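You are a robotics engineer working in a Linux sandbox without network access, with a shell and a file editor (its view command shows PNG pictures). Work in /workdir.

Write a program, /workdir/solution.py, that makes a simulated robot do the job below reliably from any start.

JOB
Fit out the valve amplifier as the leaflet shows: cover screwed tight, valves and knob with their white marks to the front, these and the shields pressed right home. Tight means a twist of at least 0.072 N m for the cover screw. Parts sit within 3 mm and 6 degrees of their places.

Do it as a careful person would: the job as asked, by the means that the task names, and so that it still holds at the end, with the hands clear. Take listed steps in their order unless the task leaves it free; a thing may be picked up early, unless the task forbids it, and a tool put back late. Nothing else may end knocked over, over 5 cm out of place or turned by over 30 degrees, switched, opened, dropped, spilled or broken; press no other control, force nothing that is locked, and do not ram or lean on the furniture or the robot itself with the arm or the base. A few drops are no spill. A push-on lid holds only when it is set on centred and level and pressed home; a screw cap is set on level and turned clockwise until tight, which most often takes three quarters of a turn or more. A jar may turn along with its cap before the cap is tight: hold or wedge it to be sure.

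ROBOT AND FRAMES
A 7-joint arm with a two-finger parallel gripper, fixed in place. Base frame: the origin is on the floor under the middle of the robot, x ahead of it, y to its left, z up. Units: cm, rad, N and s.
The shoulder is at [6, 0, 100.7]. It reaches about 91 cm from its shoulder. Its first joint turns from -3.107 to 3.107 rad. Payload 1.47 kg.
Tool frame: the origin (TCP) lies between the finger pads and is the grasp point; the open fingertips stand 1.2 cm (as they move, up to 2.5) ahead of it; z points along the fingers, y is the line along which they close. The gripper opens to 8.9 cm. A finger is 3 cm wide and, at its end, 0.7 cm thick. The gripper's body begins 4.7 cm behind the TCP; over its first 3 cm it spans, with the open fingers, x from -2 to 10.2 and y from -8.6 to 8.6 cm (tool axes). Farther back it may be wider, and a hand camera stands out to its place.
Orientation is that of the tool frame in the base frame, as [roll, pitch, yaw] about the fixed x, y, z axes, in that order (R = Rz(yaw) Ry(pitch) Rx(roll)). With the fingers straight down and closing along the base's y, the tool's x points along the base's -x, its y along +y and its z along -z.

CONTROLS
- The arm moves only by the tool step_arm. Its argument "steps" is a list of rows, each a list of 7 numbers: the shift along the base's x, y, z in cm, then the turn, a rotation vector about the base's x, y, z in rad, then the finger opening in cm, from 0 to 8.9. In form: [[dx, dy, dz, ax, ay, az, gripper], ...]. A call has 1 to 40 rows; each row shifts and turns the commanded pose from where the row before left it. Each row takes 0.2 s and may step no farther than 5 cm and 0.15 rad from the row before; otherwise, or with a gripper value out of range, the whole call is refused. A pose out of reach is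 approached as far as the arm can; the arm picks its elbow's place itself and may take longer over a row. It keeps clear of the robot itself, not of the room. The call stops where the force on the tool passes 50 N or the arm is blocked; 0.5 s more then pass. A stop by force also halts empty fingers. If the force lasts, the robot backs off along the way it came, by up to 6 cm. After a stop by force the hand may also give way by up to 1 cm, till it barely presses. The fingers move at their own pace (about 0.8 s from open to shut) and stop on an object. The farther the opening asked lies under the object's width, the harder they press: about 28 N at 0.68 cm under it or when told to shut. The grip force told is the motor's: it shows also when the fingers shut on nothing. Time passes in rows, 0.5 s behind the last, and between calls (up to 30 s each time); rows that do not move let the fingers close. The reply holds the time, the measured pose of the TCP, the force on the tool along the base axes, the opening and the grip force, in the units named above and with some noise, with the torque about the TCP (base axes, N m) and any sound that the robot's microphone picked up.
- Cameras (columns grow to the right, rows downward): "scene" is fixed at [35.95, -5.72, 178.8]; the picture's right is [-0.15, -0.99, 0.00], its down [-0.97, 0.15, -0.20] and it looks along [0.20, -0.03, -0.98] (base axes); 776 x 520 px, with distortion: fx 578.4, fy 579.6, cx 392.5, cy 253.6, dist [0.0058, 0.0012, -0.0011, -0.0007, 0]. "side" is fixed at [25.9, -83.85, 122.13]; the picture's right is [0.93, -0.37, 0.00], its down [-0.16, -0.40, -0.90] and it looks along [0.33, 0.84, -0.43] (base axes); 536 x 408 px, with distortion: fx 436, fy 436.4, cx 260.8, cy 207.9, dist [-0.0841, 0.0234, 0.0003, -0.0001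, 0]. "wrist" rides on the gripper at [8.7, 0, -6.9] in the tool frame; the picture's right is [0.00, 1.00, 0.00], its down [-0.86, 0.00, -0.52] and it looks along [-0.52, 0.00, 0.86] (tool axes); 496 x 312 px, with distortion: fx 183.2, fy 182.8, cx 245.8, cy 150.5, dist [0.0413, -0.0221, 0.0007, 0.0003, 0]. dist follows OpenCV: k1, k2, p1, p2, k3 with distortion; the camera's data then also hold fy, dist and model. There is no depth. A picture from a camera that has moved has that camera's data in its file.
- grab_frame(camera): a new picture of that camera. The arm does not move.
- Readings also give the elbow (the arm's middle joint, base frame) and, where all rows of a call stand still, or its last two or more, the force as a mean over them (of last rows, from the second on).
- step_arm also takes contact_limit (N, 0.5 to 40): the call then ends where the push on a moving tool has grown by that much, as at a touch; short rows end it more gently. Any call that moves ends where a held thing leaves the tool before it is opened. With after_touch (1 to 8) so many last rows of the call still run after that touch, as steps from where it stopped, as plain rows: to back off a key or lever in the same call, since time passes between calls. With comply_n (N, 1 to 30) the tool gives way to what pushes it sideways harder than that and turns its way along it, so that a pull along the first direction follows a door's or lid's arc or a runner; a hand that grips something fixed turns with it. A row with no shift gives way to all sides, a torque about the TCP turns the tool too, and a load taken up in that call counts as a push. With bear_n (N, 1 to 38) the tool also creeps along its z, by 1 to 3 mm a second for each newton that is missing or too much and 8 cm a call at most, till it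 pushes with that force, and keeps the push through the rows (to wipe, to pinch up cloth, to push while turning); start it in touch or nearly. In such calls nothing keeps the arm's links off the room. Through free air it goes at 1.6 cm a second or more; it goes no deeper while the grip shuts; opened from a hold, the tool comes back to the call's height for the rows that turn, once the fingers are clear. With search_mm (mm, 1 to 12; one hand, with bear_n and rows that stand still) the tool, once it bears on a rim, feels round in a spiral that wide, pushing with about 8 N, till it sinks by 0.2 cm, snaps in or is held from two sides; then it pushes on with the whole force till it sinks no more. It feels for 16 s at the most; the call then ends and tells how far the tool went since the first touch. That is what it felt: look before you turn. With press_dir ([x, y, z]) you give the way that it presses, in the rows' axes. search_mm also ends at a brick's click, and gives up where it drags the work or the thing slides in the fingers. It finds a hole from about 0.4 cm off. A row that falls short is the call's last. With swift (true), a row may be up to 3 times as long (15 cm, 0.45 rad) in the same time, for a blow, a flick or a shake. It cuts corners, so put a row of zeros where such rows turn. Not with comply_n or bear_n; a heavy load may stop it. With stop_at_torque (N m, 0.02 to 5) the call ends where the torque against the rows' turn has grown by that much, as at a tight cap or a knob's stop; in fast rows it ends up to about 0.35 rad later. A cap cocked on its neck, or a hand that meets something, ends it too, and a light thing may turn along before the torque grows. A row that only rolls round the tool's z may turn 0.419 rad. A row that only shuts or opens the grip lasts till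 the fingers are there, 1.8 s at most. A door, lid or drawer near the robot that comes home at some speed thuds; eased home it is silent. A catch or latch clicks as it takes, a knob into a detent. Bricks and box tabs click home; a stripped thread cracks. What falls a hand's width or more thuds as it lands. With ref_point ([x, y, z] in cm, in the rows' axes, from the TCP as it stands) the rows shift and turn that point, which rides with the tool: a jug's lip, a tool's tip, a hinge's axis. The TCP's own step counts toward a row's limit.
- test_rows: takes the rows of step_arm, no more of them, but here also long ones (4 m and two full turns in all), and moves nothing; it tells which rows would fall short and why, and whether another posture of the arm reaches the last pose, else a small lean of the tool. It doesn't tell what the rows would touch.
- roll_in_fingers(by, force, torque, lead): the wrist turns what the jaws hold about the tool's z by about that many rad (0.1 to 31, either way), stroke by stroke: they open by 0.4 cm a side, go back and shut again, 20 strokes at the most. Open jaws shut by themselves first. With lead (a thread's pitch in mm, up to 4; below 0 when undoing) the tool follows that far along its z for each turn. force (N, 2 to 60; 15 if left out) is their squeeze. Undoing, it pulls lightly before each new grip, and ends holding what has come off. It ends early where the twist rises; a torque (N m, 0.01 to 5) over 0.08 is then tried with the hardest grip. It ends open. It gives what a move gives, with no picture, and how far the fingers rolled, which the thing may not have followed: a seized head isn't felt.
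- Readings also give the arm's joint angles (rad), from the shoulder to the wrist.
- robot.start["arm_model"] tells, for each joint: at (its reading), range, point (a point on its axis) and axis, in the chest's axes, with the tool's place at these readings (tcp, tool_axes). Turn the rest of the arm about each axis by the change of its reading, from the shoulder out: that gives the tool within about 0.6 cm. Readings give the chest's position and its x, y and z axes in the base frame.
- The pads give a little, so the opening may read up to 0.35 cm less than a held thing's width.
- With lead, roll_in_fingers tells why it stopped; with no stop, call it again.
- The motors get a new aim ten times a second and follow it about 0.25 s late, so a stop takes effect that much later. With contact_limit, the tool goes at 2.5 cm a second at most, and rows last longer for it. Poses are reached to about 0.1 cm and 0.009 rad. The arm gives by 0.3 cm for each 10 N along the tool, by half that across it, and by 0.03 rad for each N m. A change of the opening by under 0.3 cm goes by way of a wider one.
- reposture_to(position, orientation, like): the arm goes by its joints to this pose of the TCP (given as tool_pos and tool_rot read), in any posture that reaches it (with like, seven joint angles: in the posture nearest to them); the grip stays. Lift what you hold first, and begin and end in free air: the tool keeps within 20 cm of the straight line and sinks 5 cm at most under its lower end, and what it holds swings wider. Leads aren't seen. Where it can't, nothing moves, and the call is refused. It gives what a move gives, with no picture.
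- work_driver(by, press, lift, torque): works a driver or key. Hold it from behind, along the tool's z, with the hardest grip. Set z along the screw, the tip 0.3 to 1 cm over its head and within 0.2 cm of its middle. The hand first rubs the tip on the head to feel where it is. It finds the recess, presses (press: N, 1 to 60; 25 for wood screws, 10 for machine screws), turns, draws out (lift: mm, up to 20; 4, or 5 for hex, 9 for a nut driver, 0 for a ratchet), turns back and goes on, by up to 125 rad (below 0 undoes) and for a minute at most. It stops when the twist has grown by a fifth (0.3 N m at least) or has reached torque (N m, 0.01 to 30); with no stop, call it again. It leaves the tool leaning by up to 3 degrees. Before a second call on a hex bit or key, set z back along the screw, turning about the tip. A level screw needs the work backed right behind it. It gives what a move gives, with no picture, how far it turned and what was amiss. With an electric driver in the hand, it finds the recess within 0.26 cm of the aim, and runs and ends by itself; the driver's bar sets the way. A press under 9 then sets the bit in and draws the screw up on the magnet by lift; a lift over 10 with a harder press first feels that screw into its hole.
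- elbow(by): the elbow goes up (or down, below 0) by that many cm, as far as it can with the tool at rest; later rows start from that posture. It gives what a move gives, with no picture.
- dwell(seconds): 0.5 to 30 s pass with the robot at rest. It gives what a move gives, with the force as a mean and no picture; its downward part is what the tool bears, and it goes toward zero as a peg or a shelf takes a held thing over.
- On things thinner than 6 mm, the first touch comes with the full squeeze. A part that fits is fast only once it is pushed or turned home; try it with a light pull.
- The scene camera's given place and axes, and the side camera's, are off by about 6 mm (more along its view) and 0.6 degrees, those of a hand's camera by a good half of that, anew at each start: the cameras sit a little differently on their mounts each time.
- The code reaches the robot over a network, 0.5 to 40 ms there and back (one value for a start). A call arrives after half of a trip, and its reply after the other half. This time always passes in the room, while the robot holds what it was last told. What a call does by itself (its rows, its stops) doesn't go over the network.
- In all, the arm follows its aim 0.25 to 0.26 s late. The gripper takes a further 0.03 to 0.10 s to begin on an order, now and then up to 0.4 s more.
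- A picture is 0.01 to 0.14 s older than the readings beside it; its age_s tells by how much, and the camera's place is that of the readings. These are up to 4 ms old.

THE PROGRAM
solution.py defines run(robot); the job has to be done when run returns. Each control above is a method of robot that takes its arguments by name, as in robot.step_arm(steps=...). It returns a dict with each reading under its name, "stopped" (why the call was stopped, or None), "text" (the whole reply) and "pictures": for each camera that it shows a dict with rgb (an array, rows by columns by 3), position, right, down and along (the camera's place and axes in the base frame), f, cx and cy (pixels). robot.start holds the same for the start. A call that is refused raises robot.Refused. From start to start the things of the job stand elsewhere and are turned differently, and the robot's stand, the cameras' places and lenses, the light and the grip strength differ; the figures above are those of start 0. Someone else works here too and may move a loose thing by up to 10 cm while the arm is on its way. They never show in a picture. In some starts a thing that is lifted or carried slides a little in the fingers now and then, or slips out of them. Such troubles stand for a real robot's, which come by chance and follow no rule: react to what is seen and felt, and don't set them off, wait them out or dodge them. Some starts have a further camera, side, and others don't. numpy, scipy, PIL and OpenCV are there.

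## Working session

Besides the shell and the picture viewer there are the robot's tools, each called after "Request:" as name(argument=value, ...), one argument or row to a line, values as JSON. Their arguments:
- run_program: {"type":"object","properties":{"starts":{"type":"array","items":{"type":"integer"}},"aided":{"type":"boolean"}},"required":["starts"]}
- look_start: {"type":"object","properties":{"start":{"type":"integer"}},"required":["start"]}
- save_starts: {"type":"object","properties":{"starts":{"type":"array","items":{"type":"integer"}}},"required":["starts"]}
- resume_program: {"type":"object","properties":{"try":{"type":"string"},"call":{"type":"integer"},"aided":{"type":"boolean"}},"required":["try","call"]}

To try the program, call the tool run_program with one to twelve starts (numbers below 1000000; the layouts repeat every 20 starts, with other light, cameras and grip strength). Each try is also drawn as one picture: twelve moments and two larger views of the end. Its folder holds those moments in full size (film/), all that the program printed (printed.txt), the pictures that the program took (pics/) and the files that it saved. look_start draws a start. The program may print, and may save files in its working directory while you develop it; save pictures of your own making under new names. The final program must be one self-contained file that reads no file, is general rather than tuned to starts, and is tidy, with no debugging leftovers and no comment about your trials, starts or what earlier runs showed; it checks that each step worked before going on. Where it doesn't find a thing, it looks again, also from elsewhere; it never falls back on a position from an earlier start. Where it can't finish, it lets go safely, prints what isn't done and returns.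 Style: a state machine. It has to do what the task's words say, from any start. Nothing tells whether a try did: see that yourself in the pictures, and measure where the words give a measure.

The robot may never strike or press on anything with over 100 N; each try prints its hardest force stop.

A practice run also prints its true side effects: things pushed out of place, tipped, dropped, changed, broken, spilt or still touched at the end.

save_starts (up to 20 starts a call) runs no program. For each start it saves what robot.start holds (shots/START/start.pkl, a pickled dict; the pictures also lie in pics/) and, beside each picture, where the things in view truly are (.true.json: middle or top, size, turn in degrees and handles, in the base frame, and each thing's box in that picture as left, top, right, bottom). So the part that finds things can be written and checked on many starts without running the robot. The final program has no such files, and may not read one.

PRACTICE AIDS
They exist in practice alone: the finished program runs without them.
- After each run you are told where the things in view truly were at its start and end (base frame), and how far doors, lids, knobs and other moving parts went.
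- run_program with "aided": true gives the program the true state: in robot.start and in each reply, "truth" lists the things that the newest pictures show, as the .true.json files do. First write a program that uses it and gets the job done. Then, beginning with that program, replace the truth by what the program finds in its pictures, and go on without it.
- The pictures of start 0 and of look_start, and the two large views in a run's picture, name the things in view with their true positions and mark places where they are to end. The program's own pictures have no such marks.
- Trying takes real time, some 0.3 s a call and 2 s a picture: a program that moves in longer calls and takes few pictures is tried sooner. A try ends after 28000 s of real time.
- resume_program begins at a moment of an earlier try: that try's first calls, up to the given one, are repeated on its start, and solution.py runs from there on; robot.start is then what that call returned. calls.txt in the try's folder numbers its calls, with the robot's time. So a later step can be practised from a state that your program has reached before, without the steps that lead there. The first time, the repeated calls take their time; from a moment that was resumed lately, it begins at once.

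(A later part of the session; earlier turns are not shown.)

```bash
cd /workdir; ls; wc -l src/*; cat dev/mk.sh; ls runs | tail -5
```

```text
__pycache__
dev
pics
runs
shots
solution.py
src
src_033
src_035
src_036
src_039
src_041
src_046
src_051
src_057
src_pre_seek
src_shove
start0
truth.py
v
   317 src/a_head.py
   491 src/b_plan.py
   248 src/c_see.py
   405 src/d_fit.py
   274 src/e_arm.py
   704 src/f_job.py
  2439 total
#!/bin/bash
# mk.sh final | mk.sh "TIGHTEN=False; ..."
cd /workdir
if [ "$1" = final ]; then cat src/[a-z]_*.py > solution.py
else (cat src/[a-z]_*.py dev/tail.py; echo "$1") > solution.py; fi
python3 -m py_compile solution.py && wc -l solution.py
060_start1014
061_start1014
062_start160
062_start163
062_start168
```

```bash
cd /workdir; cat src/a_head* src/b_plan*
```

```text
"""Fit out the valve amplifier: cover, two screws, knob, rectifier, driver valves, shields, power valves.

Units are cm, rad and N, in the robot's base frame. A hand pose is (x, y, z, yaw, tilt): the hand's camera
stands out toward yaw, and a positive tilt swings the fingers toward the camera's side. The chassis frame
has u toward its back and v toward its left; its front is -u.
"""
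import itertools
import math
from dataclasses import dataclass, replace
from enum import Enum, auto

import cv2
import numpy as np
from scipy.optimize import least_squares
from scipy.spatial.transform import Rotation

# ---------------------------------------------------------------------------------------------------- the kit

BENCH_Z = 73.0          # nominal height of the bench; the chassis fit measures it
DECK = 5.8              # top of the chassis over the bench
POST = 5.0              # top of the cover's posts over the deck
PIN = 1.5               # length of a valve's pins
HEAD = 1.72             # from a screw's tip to the middle of its head
SCREW_TWIST = 0.1       # N m at which the screwdriver is stopped, well over the 0.072 that counts as tight
GIVE = 0.03             # cm that the arm gives for each N along the tool
CAMERA_IN_TOOL = np.array([8.673, -0.008, -6.957])
DOWN = np.array([0.0, 0.0, -1.0])
UP = -DOWN


@dataclass(frozen=True)
class Kind:
    """Shape of a thing: an upright box with rounded corners, which is a cylinder when half is (0, 0)."""
    half: tuple
    radius: float
    height: float
    grip_at: float = 0.0    # height of the TCP over the thing's foot while it is held

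    @property
    def width(self):
        return 2 * (self.half[1] + self.radius)


KINDS = {
    'chassis': Kind((10.0, 15.0), 0.0, DECK),
    'rack': Kind((10.5, 6.0), 0.0, 2.6),
    'block': Kind((3.6, 1.8), 0.0, 2.4),
    'stand': Kind((5.25, 3.5), 0.2, 7.0),
    'other stand': Kind((5.25, 3.5), 0.2, 7.0),
    'tool': Kind((1.7, 1.7), 0.4, 22.0, 18.4),      # the blue electric screwdriver that the leaflet shows
    'other tool': Kind((1.7, 1.7), 0.6, 22.0),      # the yellow one of the kit next door
    'cover': Kind((5.0, 2.8), 0.0, 5.2, 4.2),
    'screw': Kind((0.0, 0.0), 0.45, 2.0, 4.0),
    'knob': Kind((0.0, 0.0), 1.4, 1.8, 2.85),
    'rectifier': Kind((0.0, 0.0), 1.8, 10.9, 8.2),
    'driver': Kind((0.0, 0.0), 1.5, 9.0, 6.6),
    'shield': Kind((0.0, 0.0), 2.1, 8.1, 7.0),
    'power': Kind((0.0, 0.0), 2.3, 12.7, 9.2),
    # Parts that have fallen over count as kinds of their own; grip_at is the highest level that the pads can pinch.
    'lying screw': Kind((1.0, 0.45), 0.0, 0.64, 0.45),
    'lying knob': Kind((0.9, 1.4), 0.0, 2.7, 1.35),
    'upturned knob': Kind((0.0, 0.0), 1.4, 1.8, 1.8),
    'lying shield': Kind((4.05, 2.1), 0.0, 4.2, 2.1),
    'upturned shield': Kind((0.0, 0.0), 2.1, 8.1, 8.1),
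    'cover on end': Kind((2.6, 2.8), 0.0, 10.0, 10.0),
    'cover on its side': Kind((5.0, 2.6), 0.0, 5.6, 5.6),
    'upturned cover': Kind((5.0, 2.8), 0.0, 5.2, 5.2),
}
# Which part that is, its turns about x and y in degrees, and at how many yaws a quarter turn about y brings it nearer upright.
FALLEN = {'lying screw': ('screw', 0, -81, 1), 'lying knob': ('knob', 0, -88, 1), 'upturned knob': ('knob', 0, 180, 18),
          'lying shield': ('shield', 0, -90, 1), 'upturned shield': ('shield', 0, 180, 18), 'cover on end': ('cover', 0, -90, 1),
          'cover on its side': ('cover', 90, 0, 2), 'upturned cover': ('cover', 0, 180, 2)}
WAYS = {part: [part] + [kind for kind in FALLEN if FALLEN[kind][0] == part] for part in ('cover', 'screw', 'knob', 'shield')}
VALVES = ('rectifier', 'driver', 'power')
MARKED = VALVES + ('knob',)
# What a holder is stocked with: kind, u, v and height of its foot in the holder's frame.
HOLES = {'rack': (('rectifier', 4.0, -3.6, 1.1), ('driver', -4.0, -3.6, 1.1), ('driver', -8.0, 3.6, 1.1),
                  ('power', 0.0, 3.6, 1.1), ('power', 8.0, 3.6, 1.1)),
         'block': (('screw', -1.8, 0.0, 1.6), ('screw', 1.8, 0.0, 1.6)),
         'stand': (('tool', 0.0, 0.0, 0.6),), 'other stand': (('other tool', 0.0, 0.0, 0.6),)}
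HOLDER = {kind: holder for holder, holes in HOLES.items() for kind, *_ in holes}
SUNK = {kind: KINDS[holder].height - foot for holder, holes in HOLES.items() for kind, _, _, foot in holes}
# What stands on the bare chassis: u, v, half sizes, radius, height over the deck.
FIXTURES = ((6.6, 11.8, 3.0, 3.0, 0.0, 5.2), (6.6, -11.8, 3.0, 3.0, 0.0, 5.2), (6.6, 0.0, 2.4, 4.5, 0.0, POST),
            (-6.0, 6.8, 0.0, 0.0, 1.9, 1.3), (-6.0, -6.8, 0.0, 0.0, 1.9, 1.3), (-6.6, 0.0, 0.0, 0.0, 0.3, 1.5))
OPEN_DECK = ((-1.0, 1.5), (-0.5, 6.0), (-1.5, 11.0), (-6.0, 12.0))      # u and v of level spots on it, to both sides


@dataclass(frozen=True)
class Place:
    """Where a part belongs. Heights are those of the part's foot over the deck."""
    name: str
    kind: str
    u: float
    v: float
    home: float             # when it is fitted
    meet: float             # where it first meets its counterpart
    clear: float            # where it passes over all that stands at the place

    @property
    def turn(self):
        """Yaw of the fitted part in the chassis frame; None where any will do."""
        return math.pi if self.kind in MARKED else math.pi / 2 if self.kind == 'cover' else None


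PLACES = (
    Place('cover', 'cover', 6.6, 0.0, 0.0, 0.0, POST),
    Place('right screw', 'screw', 6.6, -3.9, 4.1, 5.2, 5.2),
    Place('left screw', 'screw', 6.6, 3.9, 4.1, 5.2, 5.2),
    Place('knob', 'knob', -6.6, 0.0, 0.2, 1.5, 1.5),
    Place('rectifier', 'rectifier', -0.2, 0.0, -PIN, 0.0, 0.0),
    Place('right driver valve', 'driver', -6.0, -6.8, -PIN, 0.0, 1.3),
    Place('left driver valve', 'driver', -6.0, 6.8, -PIN, 0.0, 1.3),
    Place('right shield', 'shield', -6.0, -6.8, 0.0, 1.3, 7.6),
    Place('left shield', 'shield', -6.0, 6.8, 0.0, 1.3, 7.6),
    Place('right power valve', 'power', -0.4, -11.8, -PIN, 0.0, 0.0),
    Place('left power valve', 'power', -0.4, 11.8, -PIN, 0.0, 0.0),
)
# Where the screwdriver's tip works.
HEADS = tuple(replace(place, kind='tool', home=5.42, meet=5.92, clear=6.1) for place in PLACES if place.kind == 'screw')


def way_back(name, kind):
    """The place of a part that goes back to where it stood; heights count from its foot there."""
    return Place(name, kind, 0.0, 0.0, 0.0, SUNK.get(kind, 0.0), SUNK.get(kind, 0.0))


STEPS = (*(('fit', place) for place in PLACES[:3]), *(('tighten', head) for head in HEADS),
         ('put back', way_back('screwdriver', 'tool')), *(('fit', place) for place in PLACES[3:]))


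@dataclass(eq=False)
class Thing:
    """A thing on the bench. The yaw of a knob or a valve is the direction of its white mark."""
    kind: str
    foot: np.ndarray
    yaw: float = 0.0
    score: float = 0.0
    hole: tuple = None      # the holder's kind and the hole's number, for what stands in a holder

    def is_like(self, other):
        return other is not None and self.kind == other.kind and math.dist(self.foot, other.foot) < 1.7

    def point(self, u, v, w=0.0):
        return self.foot + rot_z(self.yaw) @ [u, v, w]

    def prism(self):
        shape = KINDS[self.kind]
        return *self.foot[:2], self.yaw, *shape.half, shape.radius, self.foot[2] + shape.height


class Trouble(Exception):
    """A step did not work; the state machine decides what follows."""


class NoWay(Trouble):
    """A move cannot be planned, and was not begun."""


# --------------------------------------------------------------------------------------------------- geometry

def wrap(angle):
    return (angle + math.pi) % (2 * math.pi) - math.pi


def unit(v):
    return v / np.maximum(np.linalg.norm(v, axis=-1, keepdims=True), 1e-9)


def rot_z(angle):
    c, s = math.cos(angle), math.sin(angle)
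    return np.array([[c, -s, 0.0], [s, c, 0.0], [0.0, 0.0, 1.0]])


def tool_axes(yaw, tilt):
    """Rotation matrices of the tool for one or many yaws and tilts."""
    yaw, tilt = np.broadcast_arrays(np.asarray(yaw, float), np.asarray(tilt, float))
    cy, sy, ct, st = np.cos(yaw), np.sin(yaw), np.cos(tilt), np.sin(tilt)
    return np.stack([np.stack([cy * ct, sy, cy * st], -1), np.stack([sy * ct, -cy, sy * st], -1),
                     np.stack([st, 0 * st, -ct], -1)], -2)


def own_frame(kind):
    """The part that a kind is a way of lying of, with its foot and axes in that kind's frame."""
    part, *turn, _ = FALLEN.get(kind, (kind, 0, 0, 1))
    axes = Rotation.from_euler('xy', turn, degrees=True).as_matrix()
    return part, (UP * KINDS[kind].height - axes[:, 2] * KINDS[part].height) / 2, axes


def shifted(pose, shift):
    return np.r_[pose[:3] + shift, pose[3:]]


def tip_length(opening):
    """How far the fingertips stand ahead of the TCP."""
    return float(np.interp(opening, [0.0, 3.0, 4.2, 5.6, 7.2, 8.9], [2.5, 2.5, 2.4, 2.2, 1.85, 1.25]))


@dataclass
class Hold:
    """How a part sits in the fingers."""
    kind: str
    foot: np.ndarray        # the part's foot in the tool frame
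    lean: float             # the tool's tilt at which the part is upright
    spin: float             # the part's yaw less the tool's
    snug: bool = False      # whether the fingers open only just wide enough

    @classmethod
    def planned(cls, kind, lean, spin, aside=0.0, higher=0.0):
        """The hold that keeps the fingertips' lower corner off whatever the part stands on."""
        shape, inward = KINDS[kind], tool_axes(0.0, lean).T
        if kind == 'screw':
            return cls(kind, np.array([-0.7 * np.sign(lean), 0.0, 2.5]) + inward @ DOWN * 1.5, lean, spin)
        if kind == 'knob':
            rise = 0.35 + higher + abs(math.sin(lean)) * (1.5 + aside * np.sign(lean))
            return cls(kind, np.array([aside, 0.0, 2.5]) + inward @ DOWN * rise, lean, spin)
        return cls(kind, inward @ [aside, 0.0, -shape.grip_at - higher], lean, spin)

    @classmethod
    def pinch(cls, kind, lean, spin, aside=0.0, snug=False):
        """A hold on a fallen part, aside of its middle by a share of what can be.

        One that tumbles the part takes an upper corner, so as to clear the ground before and after."""
        shape, hold = KINDS[kind], cls(kind, np.zeros(3), lean, spin, snug)
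        sine, cosine, depth = abs(math.sin(lean)), math.cos(lean), 1.5 if snug and not hold.tumbles else 3.0
        lowest = 1.0 if snug and kind == 'lying shield' else 0.3
        tips = rot_z(-spin)[:, 0] * aside * (shape.half[0] + 0.3) + UP * max(shape.grip_at - depth * cosine, lowest + 1.5 * sine)
        if kind == 'lying screw':       # by its head, with most of the shank standing out beside the pads
            tips = np.array([0.1 - HEAD, 0.0, 0.1])
        elif hold.tumbles:
            tips[0] = min(3.0 * sine - shape.half[0], shape.half[0] + shape.radius - 0.3 - 1.5 * cosine)
        return replace(hold, foot=(0.0, 0.0, tip_length(hold.width)) - hold.axes() @ tips)

    @classmethod
    def press(cls, kind, lean, spin):
        """The shut fingertips, or their lower corner, on the middle of a part's top."""
        corner = np.array([-1.2 * np.clip(lean / 0.1, -1, 1), 0.0, 2.5])
        return cls(kind, corner + tool_axes(0.0, lean).T @ DOWN * KINDS[kind].height, lean, spin)

    @property
    def width(self):
        """How far apart the pads are on the part. A fallen one may also be taken by its ends."""
        shape = KINDS[self.kind]
        return 2 * (shape.half[0] + shape.radius) if self.kind in FALLEN and abs(math.sin(self.spin)) > 0.7 else shape.width

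    @property
    def opening(self):
        """How far the fingers open to take the part and to let it go."""
        slack = 0.7 if self.snug else 1.8 if self.kind in WAYS['cover'] else 2.4 if self.kind == 'tool' else 1.4
        return min(self.width + slack, 8.9)

    @property
    def tumbles(self):
        """Whether the hand leans enough to give a fallen part a quarter turn."""
        return abs(self.lean) > 0.45

    def tumbled(self):
        """This hold as it is when a fallen part is set down on its end, or else just as it lay."""
        shape = KINDS[self.kind]
        end = self.foot + self.axes() @ (shape.half[0] + shape.radius, 0.0, shape.height / 2)
        return replace(self, foot=end, lean=self.lean - math.copysign(math.pi / 2, self.lean)) if self.tumbles else self

    def righted(self):
        """A lying screw whose shank points away from the camera gets upright as the hand tilts; this hold as one on that."""
        if self.kind != 'lying screw' or not self.spin:
            return self
        part, foot, axes = own_frame(self.kind)
        return Hold(part, self.foot + self.axes() @ foot, math.acos(axes[2, 2]), 0.0)

    def pose(self, foot, yaw):
        """The hand pose that has the part upright, with this foot and yaw."""
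        turn = yaw - self.spin
        return np.r_[foot - tool_axes(turn, self.lean) @ self.foot, turn, self.lean]

    def moved(self, before, after):
        """This hold, shifted and tilted as the one before is into the one after."""
        return replace(self, foot=self.foot + after.foot - before.foot, lean=self.lean + after.lean - before.lean)

    def top(self):
        """The middle of the part's top in the tool frame."""
        return self.foot + self.axes()[:, 2] * KINDS[self.kind].height

    def bite(self):
        """How much of the part's height lies between the pads."""
        return KINDS[self.kind].height - (self.foot[2] - 2.5) / math.cos(self.lean)

    def spare_depth(self):
        """How far short of this hold the fingers may stop and still get a grip on a fallen part."""
        lowest = (self.axes().T @ ((0.0, 0.0, tip_length(self.width)) - self.foot))[2] - 1.5 * abs(math.sin(self.lean))
        bite = 0.1 if self.kind == 'lying screw' else 0.5 if 'lying' in self.kind else 1.5
        return KINDS[self.kind].grip_at - lowest - bite if self.kind in FALLEN else -math.inf

    def axes(self):
        """The part's axes in the tool frame."""
        return tool_axes(0.0, self.lean).T @ rot_z(self.spin)

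    def hidden_ahead(self, height):
        """How far ahead of the part a holder must stand, that far below it, to show past the part's top."""
        shape = KINDS[self.kind]
        ahead, _, below = tool_axes(0.0, self.lean) @ (self.top() - CAMERA_IN_TOOL) * (1, 1, -1)
        return max(12.0 + (ahead + shape.width / 2) / max(below, 1.0) * (shape.height + height - 7.0), 9.0)

    def spheres(self):
        shape = KINDS[self.kind]
        if self.kind == 'cover':
            own = [(x, y, 1.4, 1.8) for x in (-3.7, -1.2, 1.2, 3.7) for y in (-1.5, 1.5)]
        elif self.kind in FALLEN:
            half = np.r_[np.add(shape.half, shape.radius), shape.height / 2]
            r = half.min()
            own = [(x, y, z + half[2], 1.25 * r) for x, y, z in itertools.product(*(np.linspace(r - h, h - r, 3) for h in half))]
        elif self.kind == 'tool':
            own = [(0.0, 0.0, z, 0.5) for z in (0.5, 2.0, 4.0, 6.0)] + [(0.0, 0.0, z, 2.6) for z in (10.0, 13.0, 16.0, 19.0, 20.5)]
< truncated lines 313-567 >
...d(shape.half, 0.7 * shape.radius)])
        holds = [Hold.press(thing.kind, *angles) for angles in itertools.product(LEANS, np.radians(np.arange(-180, 180, 30)))]
        poses, walls = np.array([hold.pose(thing.foot, thing.yaw) for hold in holds]), prisms[prisms[:, 6] > thing.foot[2]]
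        for angle, length in itertools.product(range(0, 360, 180 if 'lying' in thing.kind else 20), (2.5, 4.0, 6.0, 8.0)):
            shift = length * rot_z(thing.yaw + math.radians(angle))[:, 0]
            gaps = prism_gaps(outline + np.linspace(0.0, 1.0, 9)[:, None, None] * shift, walls).min(1)
            if (gaps > np.minimum(gaps[0], 0.0) - 0.2).all() and self.world.bears(thing.foot + shift):
                crowding = (np.maximum(5.0 - gaps, 0.0) ** 2).sum(1)
                stages = np.c_[[UP * 5.0, np.zeros(3), shift, shift + UP * 5.0], np.zeros((4, 2))]
                costs = self.cost(poses[:, None] + stages, hand_spheres(0.0), prisms) + 6.0 * poses[:, 4] ** 2
                options.append((0.3 * (costs.min() + crowding[-1] - crowding[0] + abs(length - 4.0)), holds[np.argmin(costs)], shift))
        for cost, hold, shift in sorted(options, key=lambda option: option[0])[:6]:
            cost += min(self.choose_take(replace(thing, foot=thing.foot + shift), place)[0], 2 * MAKESHIFT)
            best = min(best, (cost, (hold, shift)), key=lambda option: option[0])
        return best[1]

    def view(self, target, start, height, side=None, slant=0.4, yaws=np.arange(-2.5, 2.6, 0.5), tilts=None):
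        """A pose near start with the camera about that high over the target, and by that slant to that side of it."""
        azimuth, poses, extras = self.kin.azimuth(target), [], []
        tilts = tilts or (0.0, 0.3, -0.3, 0.6 if height > 15.0 else -0.55)      # leaning back brings the camera down
        for yaw, tilt, off, higher in itertools.product(yaws, tilts, (0.4, 0.2, 0.6), (0.0, 4.0, -4.0)):
            axes = tool_axes(azimuth + yaw, tilt)
            sight = axes @ [-off, 0.0, 1.0]
            camera = target + sight / sight[2] * (height + higher)
            pose = np.r_[camera - axes @ CAMERA_IN_TOOL, azimuth + yaw, tilt]
            extra = 0.02 * math.dist(pose[:3], start[:3]) + 0.25 * abs(yaw - self.kin.polar(start)[3])
            extra += 0.5 * abs(tilt) + 1.5 * abs(off - 0.4) + 0.1 * abs(higher) + 5 * max(0.8 + sight[2] / np.linalg.norm(sight), 0)
            extra += 0.15 * max(self.world.away(pose[:3] - self.kin.hand * axes[:, 2]) - 12.0, 0.0)
            if side is not None:
                extra += 0.5 * np.linalg.norm((camera - target)[:2] - slant * height * rot_z(side)[:2, 0])
            poses.append([pose])
            extras.append(extra)
        cost = self.cost(np.array(poses), hand_spheres(8.9), self.world.prisms(), least=2.0) + extras
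        if not np.isfinite(cost.min()):
            raise NoWay('there is no pose to look from')
        return poses[np.argmin(cost)][0]

    def between(self, corners, pace=3.2):
        """Poses along the legs that join polar corners, one for each row of a move."""
        poses = []
        for a, b in zip(corners, corners[1:]):
            d = b - a
            length = math.sqrt((d[0] * max(a[1], b[1])) ** 2 + d[1] ** 2 + d[2] ** 2)
            count = math.ceil(max(length / pace, math.hypot(d[3] + d[0], d[4]) / 0.125) - 1e-6)
            poses += [a + d * k / count for k in range(1, count + 1)]
        return self.kin.from_polar(np.array(poses or [corners[-1]]))

    def route(self, start, roll, goal, spheres, held):
        """A path that keeps clear, or None. A part is carried low where that can be done."""
        ends, prisms = np.array([start, goal]), self.world.prisms()
        end_strain, end_gap, _, _ = self.judge(ends, spheres, prisms)
        a, b = self.kin.polar(start, roll), self.kin.polar(goal)

        def wanted_gap(path, margin, axes=3):
            away = np.linalg.norm(path[:, None, :axes] - ends[:, :axes], axis=2)
            return np.minimum((end_gap + 0.25 * away).min(1), margin)

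        def best_of(paths, margin, per_height):
            best = (math.inf, None)
            for path in sorted(paths, key=len):
                if 0.03 * len(path) >= best[0]:
                    break
                strain, gap, unknown, rolls = self.judge(path, spheres, prisms)
                wanted = wanted_gap(path, margin)
                allowed = np.interp(np.arange(len(path)), (4, 16), (max(end_strain[0] + 0.1, 1.2), 1.2))
                jumps = np.abs(np.diff(rolls))[3:]
                if (strain > allowed).any() or (jumps > 0.6).any() or (gap < wanted_gap(path, 0.8, 2) - 0.3).any():
                    continue
                cost = 0.03 * len(path) + 1.5 * max((wanted - gap).max(), 0) + 0.3 * max(-unknown.min(), 0)
                cost += 10.0 * max(strain.max() - max(*end_strain, 1.0), 0)
                best = min(best, (cost + per_height * (path[:, 2] - ends[:, 2].min()).sum(), path), key=lambda option: option[0])
            return best[1]

        path = None
        if held not in (None, 'tool'):
            tracks = [np.r_[[start], self.between(corners, 1.5)] for corners in self.tracks(a, b)]
            path = best_of([self.skim(track, ends, spheres, prisms, wanted_gap(track, LOW_GAP, 2)) for track in tracks], LOW_GAP, 0.01)
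        return best_of(map(self.between, self.arches(a, b, held == 'tool')), 3.0, 0.0) if path is None else path

    @staticmethod
    def arches(a, b, steady):
        """Polar corners of ways that go up, across and down; steady ones keep the tilt."""
        yield [a, b]
        for rise, radius, early in itertools.product((0, 3, 6, 10, 14, 19), (99, 98, 68, 62, 54, 45), (0.0, 0.5, 1.0)):
            if (radius < 98 and radius >= max(a[1], b[1])) or (early and radius == 99):
                continue
            height, sides = max(a[2], b[2]) + rise, []
            for end in (a, b):
                straight = np.r_[end[:2], end[2] + early * (height - end[2]), end[3:]]
                upright = radius < 99 and not steady
                sides.append([end, straight, np.r_[end[0], min(end[1], radius), height, end[3], end[4] * (not upright)]])
            yield sides[0] + sides[1][::-1]

    def tracks(self, a, b):
        """Polar corners of level ways: the direct one, and those over the free ends of the chassis' deck."""
        b = np.r_[b[:2], a[2], b[3:]]
        yield [a, b]
        for u, v in itertools.product((-7.0, -1.0), (-14.0, 14.0)):
            spot = self.world.chassis.point(u, v)
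            before, after = (math.dist(spot[:2], self.kin.from_polar(end)[:2]) for end in (a, b))
            middle = a + (b - a) * before / (before + after)
            yield [a, np.r_[self.kin.polar(np.r_[spot, 0.0, 0.0])[:2], middle[2:]], b]

    def skim(self, track, ends, spheres, prisms, aside):
        """Raise a level track, in ramps, over all that it passes closer than aside, and join it to its ends."""
        centres = track[:, None, :3] + np.einsum('nij,kj->nki', tool_axes(track[:, 3], track[:, 4]), spheres[:, :3])
        passed = prism_gaps(centres, prisms) - spheres[:, 3, None] < np.maximum(aside - 0.05, 0.0)[:, None, None]
        ground = np.where(passed, prisms[:, 6], 0.0).max(2).clip(self.world.bench + CLUTTER)
        needed = track[:, 2] + (ground + LOW_GAP + spheres[:, 3] - centres[..., 2]).max(1)
        needed[[0, -1]] = np.maximum(needed[[0, -1]], ends[:, 2])
        rows = np.arange(len(track))
        path = np.c_[track[:, :2], (needed - 2.0 * np.abs(rows[:, None] - rows)).max(1), track[:, 3:]]
        up, down = (np.linspace(low, high, 1 + math.ceil((high[2] - low[2]) / 2.0))
                    for low, high in ((ends[0], path[0]), (np.r_[ends[1, :3], path[-1, 3:]], path[-1])))
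        return np.r_[up[1:], path[1:], down[::-1][1:]]


class World:
    """What is known of the bench."""

    def __init__(self):
        self.chassis = None
        self.loose = []         # holders, and the parts that stand by themselves
        self.emptied = set()    # the holders' holes that parts were taken from
        self.fitted = []        # places that have their part
        self.visited = []       # outlines of parts that were taken away: free ground

    @property
    def bench(self):
        return BENCH_Z if self.chassis is None else self.chassis.foot[2]

    def site(self, place):
        return self.chassis.point(place.u, place.v, DECK)

    def at_home(self, place, chassis=None):
        chassis = chassis or self.chassis
        return Thing(place.kind, chassis.point(place.u, place.v, DECK + place.home), chassis.yaw + (place.turn or 0.0))

    def contents(self, holder):
        return [Thing(kind, holder.point(*at), wrap(holder.yaw + math.pi), hole=(holder.kind, number))
                for number, (kind, *at) in enumerate(HOLES.get(holder.kind, ())) if (holder.kind, number) not in self.emptied]

    def seats(self, kind):
        """How a part may stand that has fallen onto a place for its kind, or back into a hole of its holder."""
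        places = [place for place in PLACES if place.kind == kind and place not in self.fitted]
        seats = [self.at_home(replace(place, home=height)) for place in places for height in {place.home, place.meet}]
        return seats + [Thing(kind, holder.point(*at)) for holder in self.loose
                        for number, (of, *at) in enumerate(HOLES.get(holder.kind, ())) if of == kind and (holder.kind, number) in self.emptied]

    def unfitted(self):
        return self.loose + [thing for holder in self.loose for thing in self.contents(holder)]

    def of_kind(self, kind):
        return [thing for thing in self.unfitted() if thing.kind == kind]

    def wanted(self, kind):
        """How many things of a kind should stand about."""
        return 1 if kind in HOLES else sum(place.kind == kind and place not in self.fitted for place in PLACES)

    def lacks(self, kind):
        """Whether too few things of a kind are known, not counting those that were looked for in vain."""
        return sum(thing.score > 0 for thing in self.of_kind(kind)) < self.wanted(kind)

    def doubt(self, kind):
        for thing in self.of_kind(kind):
            thing.score = 0.0

    def is_free(self, thing, others):
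        """Whether a thing could stand there, beside the chassis and these others."""
        prisms = np.array([other.prism() for other in [self.chassis, *others]])
        return prism_gaps(thing.foot, prisms).min() > 0.3 * KINDS[thing.kind].width

    def merge(self, kind, found, picture):
        """Take new finds as the last word. Former ones stay while too few are known, first those that are out of view."""
        former = [thing for thing in self.of_kind(kind) if all(math.dist(thing.foot, new.foot) > 3.0 for new in found)]
        former.sort(key=lambda thing: (thing.score == 0, bool(picture.shows(thing.foot))))
        self.loose = [thing for thing in self.loose if thing.kind != kind] + (found + former)[:self.wanted(kind)]

    def take(self, part):
        self.loose = [thing for thing in self.loose if not thing.is_like(part)]
        self.emptied.add(part.hole)
        if part.kind != 'tool':
            self.visited.append(part.prism())

    def restore(self, part):
        self.emptied.discard(part.hole)
        if part.hole is None:
            self.loose.append(part)

    def ground(self, points, without=None):
        """The points of the known things' tops, or of the bench, that lie over or under these."""
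        prisms = self.prisms(without)
        return np.c_[points[:, :2], np.where(prism_gaps(points, prisms) < 0, prisms[:, 6], 0.0).max(1).clip(self.bench)]

    def bears(self, foot):
        """Whether there surely is ground under a foot: a thing's top, or the bench between things or behind the chassis."""
        known = [*self.prisms()[:-1], *self.visited, replace(self.chassis, foot=self.chassis.point(12.0, 0.0)).prism()]
        corners = np.float32([(x, y) + rot_z(yaw)[:2, :2] @ (u * (a + r), v * (b + r))
                              for x, y, yaw, a, b, r, _ in known for u, v, _ in square(0.9, 2)])
        return abs(self.ground(foot[None])[0, 2] - foot[2]) < 0.3 and cv2.pointPolygonTest(cv2.convexHull(corners), foot[:2], True) > 0

    def free_spots(self, near):
        """Spots to set a part down on, after their costs: where parts were taken from, and the open stretches of the deck."""
        spots = [(0.3 * math.hypot(*shift), self.ground(np.array([outline[:3] + shift]))[0])
                 for outline in self.visited for shift in np.r_[circle(3.0, 6), np.zeros((1, 3))]]
        spots = [(cost, spot) for cost, spot in spots if spot[2] == self.bench]
        spots += [(1.0, self.chassis.point(u, side * v, DECK)) for u, v in OPEN_DECK for side in (-1, 1)]
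        return [(cost + 0.02 * math.dist(spot, near), spot) for cost, spot in spots]

    def pull_out(self, thing):
        """How far a part must rise straight up to be free of what it stands in."""
        return max(self.ground(thing.foot[None], thing)[0, 2] - thing.foot[2], 0.0) + 1.0

    def hole_offset(self, cover, place):
        """How far the cover's hole is off the post at a screw's place."""
        return (cover.point(place.v, 0.0) - self.site(place))[:2]

    def prisms(self, without=None, around=None):
        """Outlines (x, y, yaw, half sizes, radius, top) of the obstacles, less those that the hand works at."""
        rows = [thing.prism() for thing in self.unfitted() if not thing.is_like(without)]
        own = [(*self.chassis.point(u, v)[:2], self.chassis.yaw, a, b, r, self.bench + DECK + h) for u, v, a, b, r, h in FIXTURES]
        own += [self.at_home(place).prism() for place in self.fitted] + [self.chassis.prism()]
        if around is not None:
            own = [row for row in own if prism_gaps(self.site(around), np.array([row]))[0] > 0]
        return np.array(rows + own + [(0.0, 0.0, 0.0, 0.0, 0.0, 500.0, self.bench - 1.5)])

    def prisms_at(self, thing):
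        """The obstacles for a hand that takes a thing; its fingertips may come close to what that stands on."""
        rows = self.prisms(without=thing)
        rows[(prism_gaps(thing.foot, rows) < 0) & (rows[:, 6] < thing.foot[2] + 1.2), 6] -= 1.5
        return rows

    def away(self, points):
        """How far points are out over ground that is not known."""
        known = [thing.prism() for thing in self.loose if 'stand' not in thing.kind]
        return prism_gaps(points, np.array(known + self.visited + [self.chassis.prism()])).min(-1) - 4.0

    def unknown_gaps(self, points, shoulder):
        """Behind the work, ground that is not known is taken to rise like a leaning leaflet."""
        behind = np.linalg.norm(points[..., :2] - shoulder[:2], axis=-1) - math.dist(self.chassis.foot[:2], shoulder[:2]) - 14.0
        over = points[..., 2] - self.bench
        return np.maximum((over - 2.2 * np.minimum(self.away(points), behind)) / 2.42, over - 32.0)
```

```bash
cd /workdir; sed -n 310,320p src/a_head.py; sed -n 1,255p src/b_plan.py
```

```text
            own = [(x, y, z + half[2], 1.25 * r) for x, y, z in itertools.product(*(np.linspace(r - h, h - r, 3) for h in half))]
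        elif self.kind == 'tool':
            own = [(0.0, 0.0, z, 0.5) for z in (0.5, 2.0, 4.0, 6.0)] + [(0.0, 0.0, z, 2.6) for z in (10.0, 13.0, 16.0, 19.0, 20.5)]
        else:
            r = min(shape.radius, 1.2)
            own = [(0.0, 0.0, r, r)] + [(0.0, 0.0, z, shape.radius) for z in np.arange(3.0, shape.height - 1, 2.0)]
        own = np.array(own)
        return np.c_[own[:, :3] @ self.axes().T + self.foot, own[:, 3]]


# --------------------------------------------------------------------------------------------------- planning

MAX_ROLL = 2.8          # the last joint stays inside this
LOW_GAP = 2.0           # how far a carried part keeps off what it passes
CLUTTER = 2.0           # height of what may lie on the bench unseen
MAKESHIFT = 20.0        # cost of a pose that is taken only where nothing else will do
LEANS = np.radians([0, 7, -7, 13, -13, 19, -19, 25, -25, 32, -32, 40, -40])
TOOL_LEANS = np.radians(np.arange(0, 81, 5))
# Leans and spins for taking a fallen part: those by which it can be righted, and those that only move it to a better place.
RIGHTING = {kind: np.radians([(0, 180)] if kind == 'lying screw' else [(60, 0), (50, 0), (-30, 180), (-40, 180)]) for kind in FALLEN}
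MOVING = np.radians(list(itertools.product((0, 13, -13, 22, -22), (0, 180, 90, -90))))
# How far off its middle and how much higher than usual each kind may be held where room is short.
SHIFTS = {kind: ((0.0,), (0.0,)) for kind in KINDS} | {
    'cover': ((0.0, 1.0, -1.0, 2.0, -2.0, 3.0, -3.0), (0.0, 0.7, 1.4)), 'knob': ((0.0, 0.9, -0.9), (0.0, 0.3, 0.6)),
    'tool': ((0.0, 1.2), (0.0,))}


def hand_spheres(opening):
    """Spheres (x, y, z, radius) in the tool frame that fill out the hand."""
    half, tip = opening / 2, tip_length(opening)
    spheres = [(0, 0, -7.0, 2.5), (0, 0, -17, 4.5), (0, 0, -22, 4.8),
               (9.3, 0, -8, 2.1), (6, 0, -10.6, 1.3), (-4.2, 0, -9.4, 2.0), (-4.2, 0, -11.4, 2.0)]
    pivot, knuckle = np.array([half + 1.1, tip - 4.4]), np.array([4.2 + 0.72 * half, tip - 6.7 - 0.28 * half])
    for side in (-1, 1):
        spheres += [(x, side * (half + out), tip - back, r) for x in (-1.0, 1.0)
                    for out, back, r in ((0.35, 0.5, 0.5), (0.45, 1.5, 0.65), (0.6, 2.7, 0.8))]
        spheres += [(0, side * y, z, 1.55) for y, z in (pivot, (pivot + knuckle) / 2, knuckle, (knuckle + (4.5, -9.5)) / 2)]
        spheres += [(0, side * y, z, r) for y, z, r in ((2.9, -6.9, 2.5), (2.3, -9.8, 3.1), (1.6, -12.8, 3.7))]
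    return np.array(spheres, float)


def prism_gaps(points, prisms):
    """Level distance from points to the outlines of upright prisms, one column for each prism."""
    dx, dy = points[..., 0, None] - prisms[:, 0], points[..., 1, None] - prisms[:, 1]
    c, s = np.cos(prisms[:, 2]), np.sin(prisms[:, 2])
    u, v = np.abs(c * dx + s * dy) - prisms[:, 3], np.abs(c * dy - s * dx) - prisms[:, 4]
    return np.hypot(np.maximum(u, 0), np.maximum(v, 0)) + np.minimum(np.maximum(u, v), 0) - prisms[:, 5]


class Kinematics:
    """The arm with its elbow straight up, solved for many poses at once."""

    def __init__(self, start):
        model, chest = start['arm_model'], np.array(start['chest axes']).T
        points = np.array(model['point']) @ chest.T + start['chest position']
        tcp = chest @ model['tcp'] + start['chest position']
        self.shoulder, elbow, wrist = points[1], points[3], points[5]
        self.upper, self.fore = np.linalg.norm(elbow - self.shoulder), np.linalg.norm(wrist - elbow)
        self.fore_skew = math.acos(unit(wrist - elbow) @ unit(chest @ model['axis'][4]))
        self.upper_skew = math.acos(unit(elbow - self.shoulder) @ unit(chest @ model['axis'][2]))
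        local = Rotation.from_euler('xyz', start['tool_rot']).inv().apply(wrist - tcp)
        self.hand, self.offset = -local[2], math.hypot(*local[:2])
        self.roll_zero = model['at'][6] + math.atan2(local[1], local[0])

    def azimuth(self, point):
        return math.atan2(point[1] - self.shoulder[1], point[0] - self.shoulder[0])

    def polar(self, pose, roll=0.0):
        """Azimuth, radius, height, yaw from the azimuth (wound as the last joint's roll tells), tilt."""
        azimuth, radius = self.azimuth(pose), math.dist(pose[:2], self.shoulder[:2])
        return np.array([azimuth, radius, pose[2], wrap(pose[3] - azimuth + roll) - roll, pose[4]])

    def from_polar(self, polar):
        azimuth, radius, z, yaw, tilt = np.moveaxis(polar, -1, 0)
        return np.stack([self.shoulder[0] + radius * np.cos(azimuth), self.shoulder[1] + radius * np.sin(azimuth),
                         z, yaw + azimuth, tilt], -1)

    def solve(self, poses):
        """Joint angles, the wrist's place and the reach that is left, for each pose."""
        axes = tool_axes(poses[:, 3], poses[:, 4])
        along = axes[:, :, 2]
        hub = poses[:, :3] - self.hand * along
        forward = unit((hub - self.shoulder) * [1, 1, 0])
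        for _ in range(10):
            out = unit(forward - along * np.sum(forward * along, 1, keepdims=True))
            wrist = hub - self.offset * out
            x, y, z = (wrist - self.shoulder).T
            span = np.sqrt(x * x + y * y + z * z)
            reached = np.minimum(span, self.upper + self.fore - 1e-3)
            rise, base = np.arcsin(z / span), np.arctan2(y, x)
            at_wrist = np.arccos(np.clip((self.fore ** 2 + reached ** 2 - self.upper ** 2) / (2 * self.fore * reached), -1, 1))
            slope = rise - at_wrist - self.fore_skew
            forward = np.stack([np.cos(base) * np.cos(slope), np.sin(base) * np.cos(slope), np.sin(slope)], 1)
        at_shoulder = np.arcsin(np.clip(np.sin(at_wrist) * self.fore / self.upper, -1, 1))
        left = np.stack([-np.sin(base), np.cos(base), 0 * base], 1)
        hinge = unit(np.cross(forward, along))
        joints = np.stack([
            base, math.pi / 2 - rise - at_shoulder - self.upper_skew, 0 * base,
            at_shoulder + at_wrist + self.upper_skew + self.fore_skew,
            np.arctan2(np.sum(np.cross(left, hinge) * forward, 1), np.sum(left * hinge, 1)),
            np.arccos(np.clip(np.sum(forward * along, 1), -1, 1)),
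            wrap(self.roll_zero - np.arctan2(-np.sum(out * axes[:, :, 1], 1), -np.sum(out * axes[:, :, 0], 1)))], 1)
        return joints, wrist, self.upper + self.fore - span

    @staticmethod
    def strain(joints, spare):
        """0 for an easy posture, 1 at the edge of what the arm follows well."""
        return np.maximum.reduce([(3.0 - spare) / 2.5, (0.65 - joints[:, 5]) / 0.3, (joints[:, 3] - 2.6) / 0.3,
                                  (np.abs(joints[:, 6]) - MAX_ROLL + 0.3) / 0.3, (np.abs(joints[:, 4]) - 1.2) / 0.5,
                                  0 * spare])


class Planner:
    """Chooses holds and paths that the arm can follow and that keep the hand off the known things."""

    def __init__(self, kinematics, world):
        self.kin, self.world = kinematics, world
        self.whim = 0.0         # chance added to all costs, so that a step that has failed is tried in another way
        self.dice = np.random.default_rng(0)

    def judge(self, poses, spheres, prisms):
        """Strain, clearance from known things and clearance from unknown ground, for each pose."""
        joints, wrist, spare = self.kin.solve(poses)
        centres = poses[:, None, :3] + np.einsum('nij,kj->nki', tool_axes(poses[:, 3], poses[:, 4]), spheres[:, :3])
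        centres, radii = np.concatenate([centres, wrist[:, None]], 1), np.r_[spheres[:, 3], 7.0]
        aside, above = prism_gaps(centres, prisms), centres[..., 2, None] - prisms[:, 6]
        gaps = np.hypot(np.maximum(aside, 0), np.maximum(above, 0)) + np.minimum(np.maximum(aside, above), 0)
        large = radii > 1.5
        unknown = self.world.unknown_gaps(centres[:, large], self.kin.shoulder) - radii[large]
        return self.kin.strain(joints, spare), (gaps.min(2) - radii).min(1), unknown.min(1), joints[:, 6]

    def cost(self, poses, spheres, prisms, least=0.15):
        """Cost of each of several short runs of poses; infinite where the hand cannot go."""
        strain, gap, unknown, _ = (a.reshape(poses.shape[:2]) for a in self.judge(poses.reshape(-1, 5), spheres, prisms))
        strain, gap, unknown = strain.max(1), gap.min(1), unknown.min(1)
        cost = 2 * strain ** 2 + 3 * np.maximum(1.3 - gap, 0) ** 2 + 0.4 * np.maximum(0.5 - unknown, 0)
        cost += MAKESHIFT * ((strain > 1) | (gap < least)) + self.whim * self.dice.random(len(cost))
        return np.where((strain > 1.15) | (gap < least - 0.3), np.inf, cost)

    def hover(self, grasp, thing):
        """The pose from which the hand looks at a thing and goes in to it."""
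        top = max(thing.foot[2] + KINDS[thing.kind].height + 5.0, self.world.bench + 11.5)
        way = UP if thing.kind in FALLEN else -tool_axes(*grasp[3:])[:, 2] / math.cos(grasp[4])
        return shifted(grasp, way * (top - grasp[2]))

    def choose_hold(self, thing, place):
        """The cheapest hold that serves both where the thing stands and at its place, after its cost."""
        spins = np.radians(np.arange(-180, 180, {'cover': 180, 'tool': 90}.get(thing.kind, 10)))
        leans, places = (TOOL_LEANS, HEADS) if thing.kind == 'tool' else (LEANS, [place])
        spheres, prisms = hand_spheres(Hold.planned(thing.kind, 0.0, 0.0).opening), self.world.prisms_at(thing)
        best, pull_out = (math.inf, None), self.world.pull_out(thing)
        for extra, aside, higher in sorted((0.15 * a * a + 0.7 * h, a, h) for a, h in itertools.product(*SHIFTS[thing.kind])):
            if extra >= best[0]:
                break
            holds, picks = [], []
            for lean, spin in itertools.product(leans, spins):
                hold = Hold.planned(thing.kind, lean, spin, aside, higher)
                grasp = hold.pose(thing.foot, thing.yaw)
                if hold.bite() > 0.4:
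                    hover = self.hover(grasp, thing)
                    holds.append(hold)
                    picks.append([grasp, (2 * grasp + hover) / 3, hover, shifted(grasp, UP * pull_out)])
            if not holds:
                continue
            cost = self.cost(np.array(picks), spheres, prisms) + extra
            cost += [self.own_cost(hold) + 0.05 * abs(self.kin.polar(pick[0])[3]) for hold, pick in zip(holds, picks)]
            for index in np.argsort(cost):
                if cost[index] < best[0]:
                    setting = max(self.choose_yaw(holds[index], each)[1] for each in places)
                    best = min(best, (cost[index] + setting, holds[index]), key=lambda option: option[0])
        return best

    @staticmethod
    def own_cost(hold):
        """An upright hand is best, but its camera should see a valve's stripe, and the screwdriver's top and side."""
        leaning = 0.006 * (math.degrees(hold.lean) - 22.0 * (hold.kind == 'tool')) ** 2
        return leaning + (hold.spin ** 2 + 6 * max(abs(hold.spin) - 0.5, 0) ** 2) * (hold.kind in VALVES)

    def choose_yaw(self, hold, place):
        """The part's yaw at its place, where that is free, and the cost of setting it there."""
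        if place.turn is None:
            yaws = hold.spin + np.radians(np.arange(-180, 180, 15))
        else:
            yaws = self.world.chassis.yaw + place.turn + np.array([0.0, math.pi] if place.kind == 'cover' else [0.0])
        stages = ((place.home - 0.3, -0.35 * (place.kind == 'tool')), (place.meet, 0.0), (place.clear + 2.0, 0.0))
        poses = np.array([[hold.pose(self.world.site(place) + UP * height, yaw + turn) for height, turn in stages] for yaw in yaws])
        cost = self.cost(poses, hand_spheres(hold.opening), self.world.prisms(around=place))
        cost += 0.05 * np.abs([self.kin.polar(run[0])[3] for run in poses]) + (hold.lean > 1.3) * self.low_wrist_cost(poses[:, 0])
        return float(yaws[np.argmin(cost)]), float(cost.min())

    def low_wrist_cost(self, poses):
        """The wrist of a hand that leans far had best stay over known ground."""
        return 0.25 * self.world.away(poses[:, :3] - self.kin.hand * tool_axes(poses[:, 3], poses[:, 4])[:, :, 2]).clip(0.0)

    def pinch_cost(self, hold, foot, yaws, prisms, loaded=False):
        """Cost of a hold on a fallen part at each of some yaws."""
        poses = np.array([hold.pose(foot, yaw) for yaw in yaws])
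        spheres = np.r_[hand_spheres(hold.opening), hold.spheres()[::2] if loaded else np.zeros((0, 4))]
        cost = self.cost(poses[:, None] + np.outer((0.0, 3.0, 8.0), (0, 0, 1, 0, 0)), spheres, prisms)
        return cost + hold.tumbles * self.low_wrist_cost(poses) + [0.2 * abs(self.kin.polar(pose)[3]) for pose in poses]

    def choose_pinch(self, thing):
        """The cheapest hold by which a fallen part can be taken and set down: cost, hold, and the part with that hold's yaw."""
        yaws = thing.yaw + np.linspace(0.0, 2 * math.pi, FALLEN[thing.kind][3], endpoint=False)
        prisms, options, best = self.world.prisms_at(thing), [], (math.inf, None, thing)
        for pinch, aside, snug in itertools.product([*RIGHTING[thing.kind], *MOVING], (0.0, 0.5, -0.5, 1.0, -1.0), (False, True)):
            hold = Hold.pinch(thing.kind, *pinch, aside, snug)
            by_ends = hold.width != KINDS[thing.kind].width
            if hold.width < 8.3 and not (aside and (hold.tumbles or by_ends)):
                cost = self.pinch_cost(hold, thing.foot, yaws, prisms) + 3.0 * (not hold.tumbles) + 1.5 * by_ends + abs(aside) + snug
                options.append((cost.min(), hold, replace(thing, yaw=yaws[np.argmin(cost)])))
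        for cost, hold, part in sorted(options, key=lambda option: option[0])[:10]:
            if cost + 0.5 < best[0]:
                best = min(best, (cost + self.choose_rest(hold, thing.foot)[0], hold, part), key=lambda option: option[0])
        return best

    def choose_head(self, screw):
        """The same for a lying screw. Where it cannot be taken so as to be righted, it is taken the other way round, to be moved."""
        holds = [Hold.pinch(screw.kind, 0.0, spin, snug=snug) for spin in (math.pi, 0.0) for snug in (False, True)]
        costs = [self.pinch_cost(hold, screw.foot, [screw.yaw], self.world.prisms_at(screw))[0] + hold.snug + 8.0 * (not hold.spin)
                 for hold in holds]
        return min(costs), holds[np.argmin(costs)] if min(costs) < math.inf else None, screw

    def choose_rest(self, hold, start):
        """Cost, spot and hand pose for setting a fallen part down. If it only gets moved, there must be room to tumble it there."""
        yaws, best = np.radians(np.arange(-180, 180, 15)), (math.inf, None, None)
        for extra, spot in sorted(self.world.free_spots(start), key=lambda option: option[0]):
            if extra >= best[0]:
                break
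            prisms = self.world.prisms_at(Thing(hold.kind, spot))
            cost = extra + self.pinch_cost(hold.tumbled(), spot, yaws, prisms, loaded=True)
            if not hold.tumbles and cost.min() < best[0]:
                pinches = [Hold.pinch(hold.kind, *pinch) for pinch in RIGHTING[hold.kind]]
                cost += np.min([self.pinch_cost(pinch, spot, yaws, prisms) for pinch in pinches], axis=0)
            best = min(best, (cost.min(), spot, hold.tumbled().pose(spot, yaws[np.argmin(cost)])), key=lambda option: option[0])
        return best

    def choose_press(self, hold, place, yaw):
        """The shut fingertips on a part at its place, as upright as the arm's reach allows."""
        for lean in np.linspace(0.0, hold.lean, 4):
            press = Hold.press(hold.kind, lean, hold.spin)
            poses = np.array([[press.pose(self.world.site(place) + UP * height, yaw) for height in (place.home, place.meet + 1)]])
            if self.cost(poses, hand_spheres(0.0), self.world.prisms(around=place))[0] < MAKESHIFT:
                break
        return press

    def choose_take(self, thing, place):
        """Cost and hold for a part that may have fallen over, and the part with that hold's yaw."""
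        if thing.kind not in FALLEN:
            return *self.choose_hold(thing, place), thing
        return self.choose_head(thing) if thing.kind == 'lying screw' else self.choose_pinch(thing)

    def choose_drag(self, thing, place):
        """The shut fingertips on a hemmed-in part and a shift that gives it more room, or None.

        A part that can roll is only dragged lengthwise."""
        shape, prisms, options, best = KINDS[thing.kind], self.world.prisms_at(thing), [], (2 * MAKESHIFT, None)
        outline = np.array([thing.point(u, v) for u, v in square(1.0, 5)[:, :2] * np.add(shape.half, 0.7 * shape.radius)])
        holds = [Hold.press(thing.kind, *angles) for angles in itertools.product(LEANS, np.radians(np.arange(-180, 180, 30)))]
        poses, walls = np.array([hold.pose(thing.foot, thing.yaw) for hold in holds]), prisms[prisms[:, 6] > thing.foot[2]]
        for angle, length in itertools.product(range(0, 360, 180 if 'lying' in thing.kind else 20), (2.5, 4.0, 6.0, 8.0)):
            shift = length * rot_z(thing.yaw + math.radians(angle))[:, 0]
            gaps = prism_gaps(outline + np.linspace(0.0, 1.0, 9)[:, None, None] * shift, walls).min(1)
```

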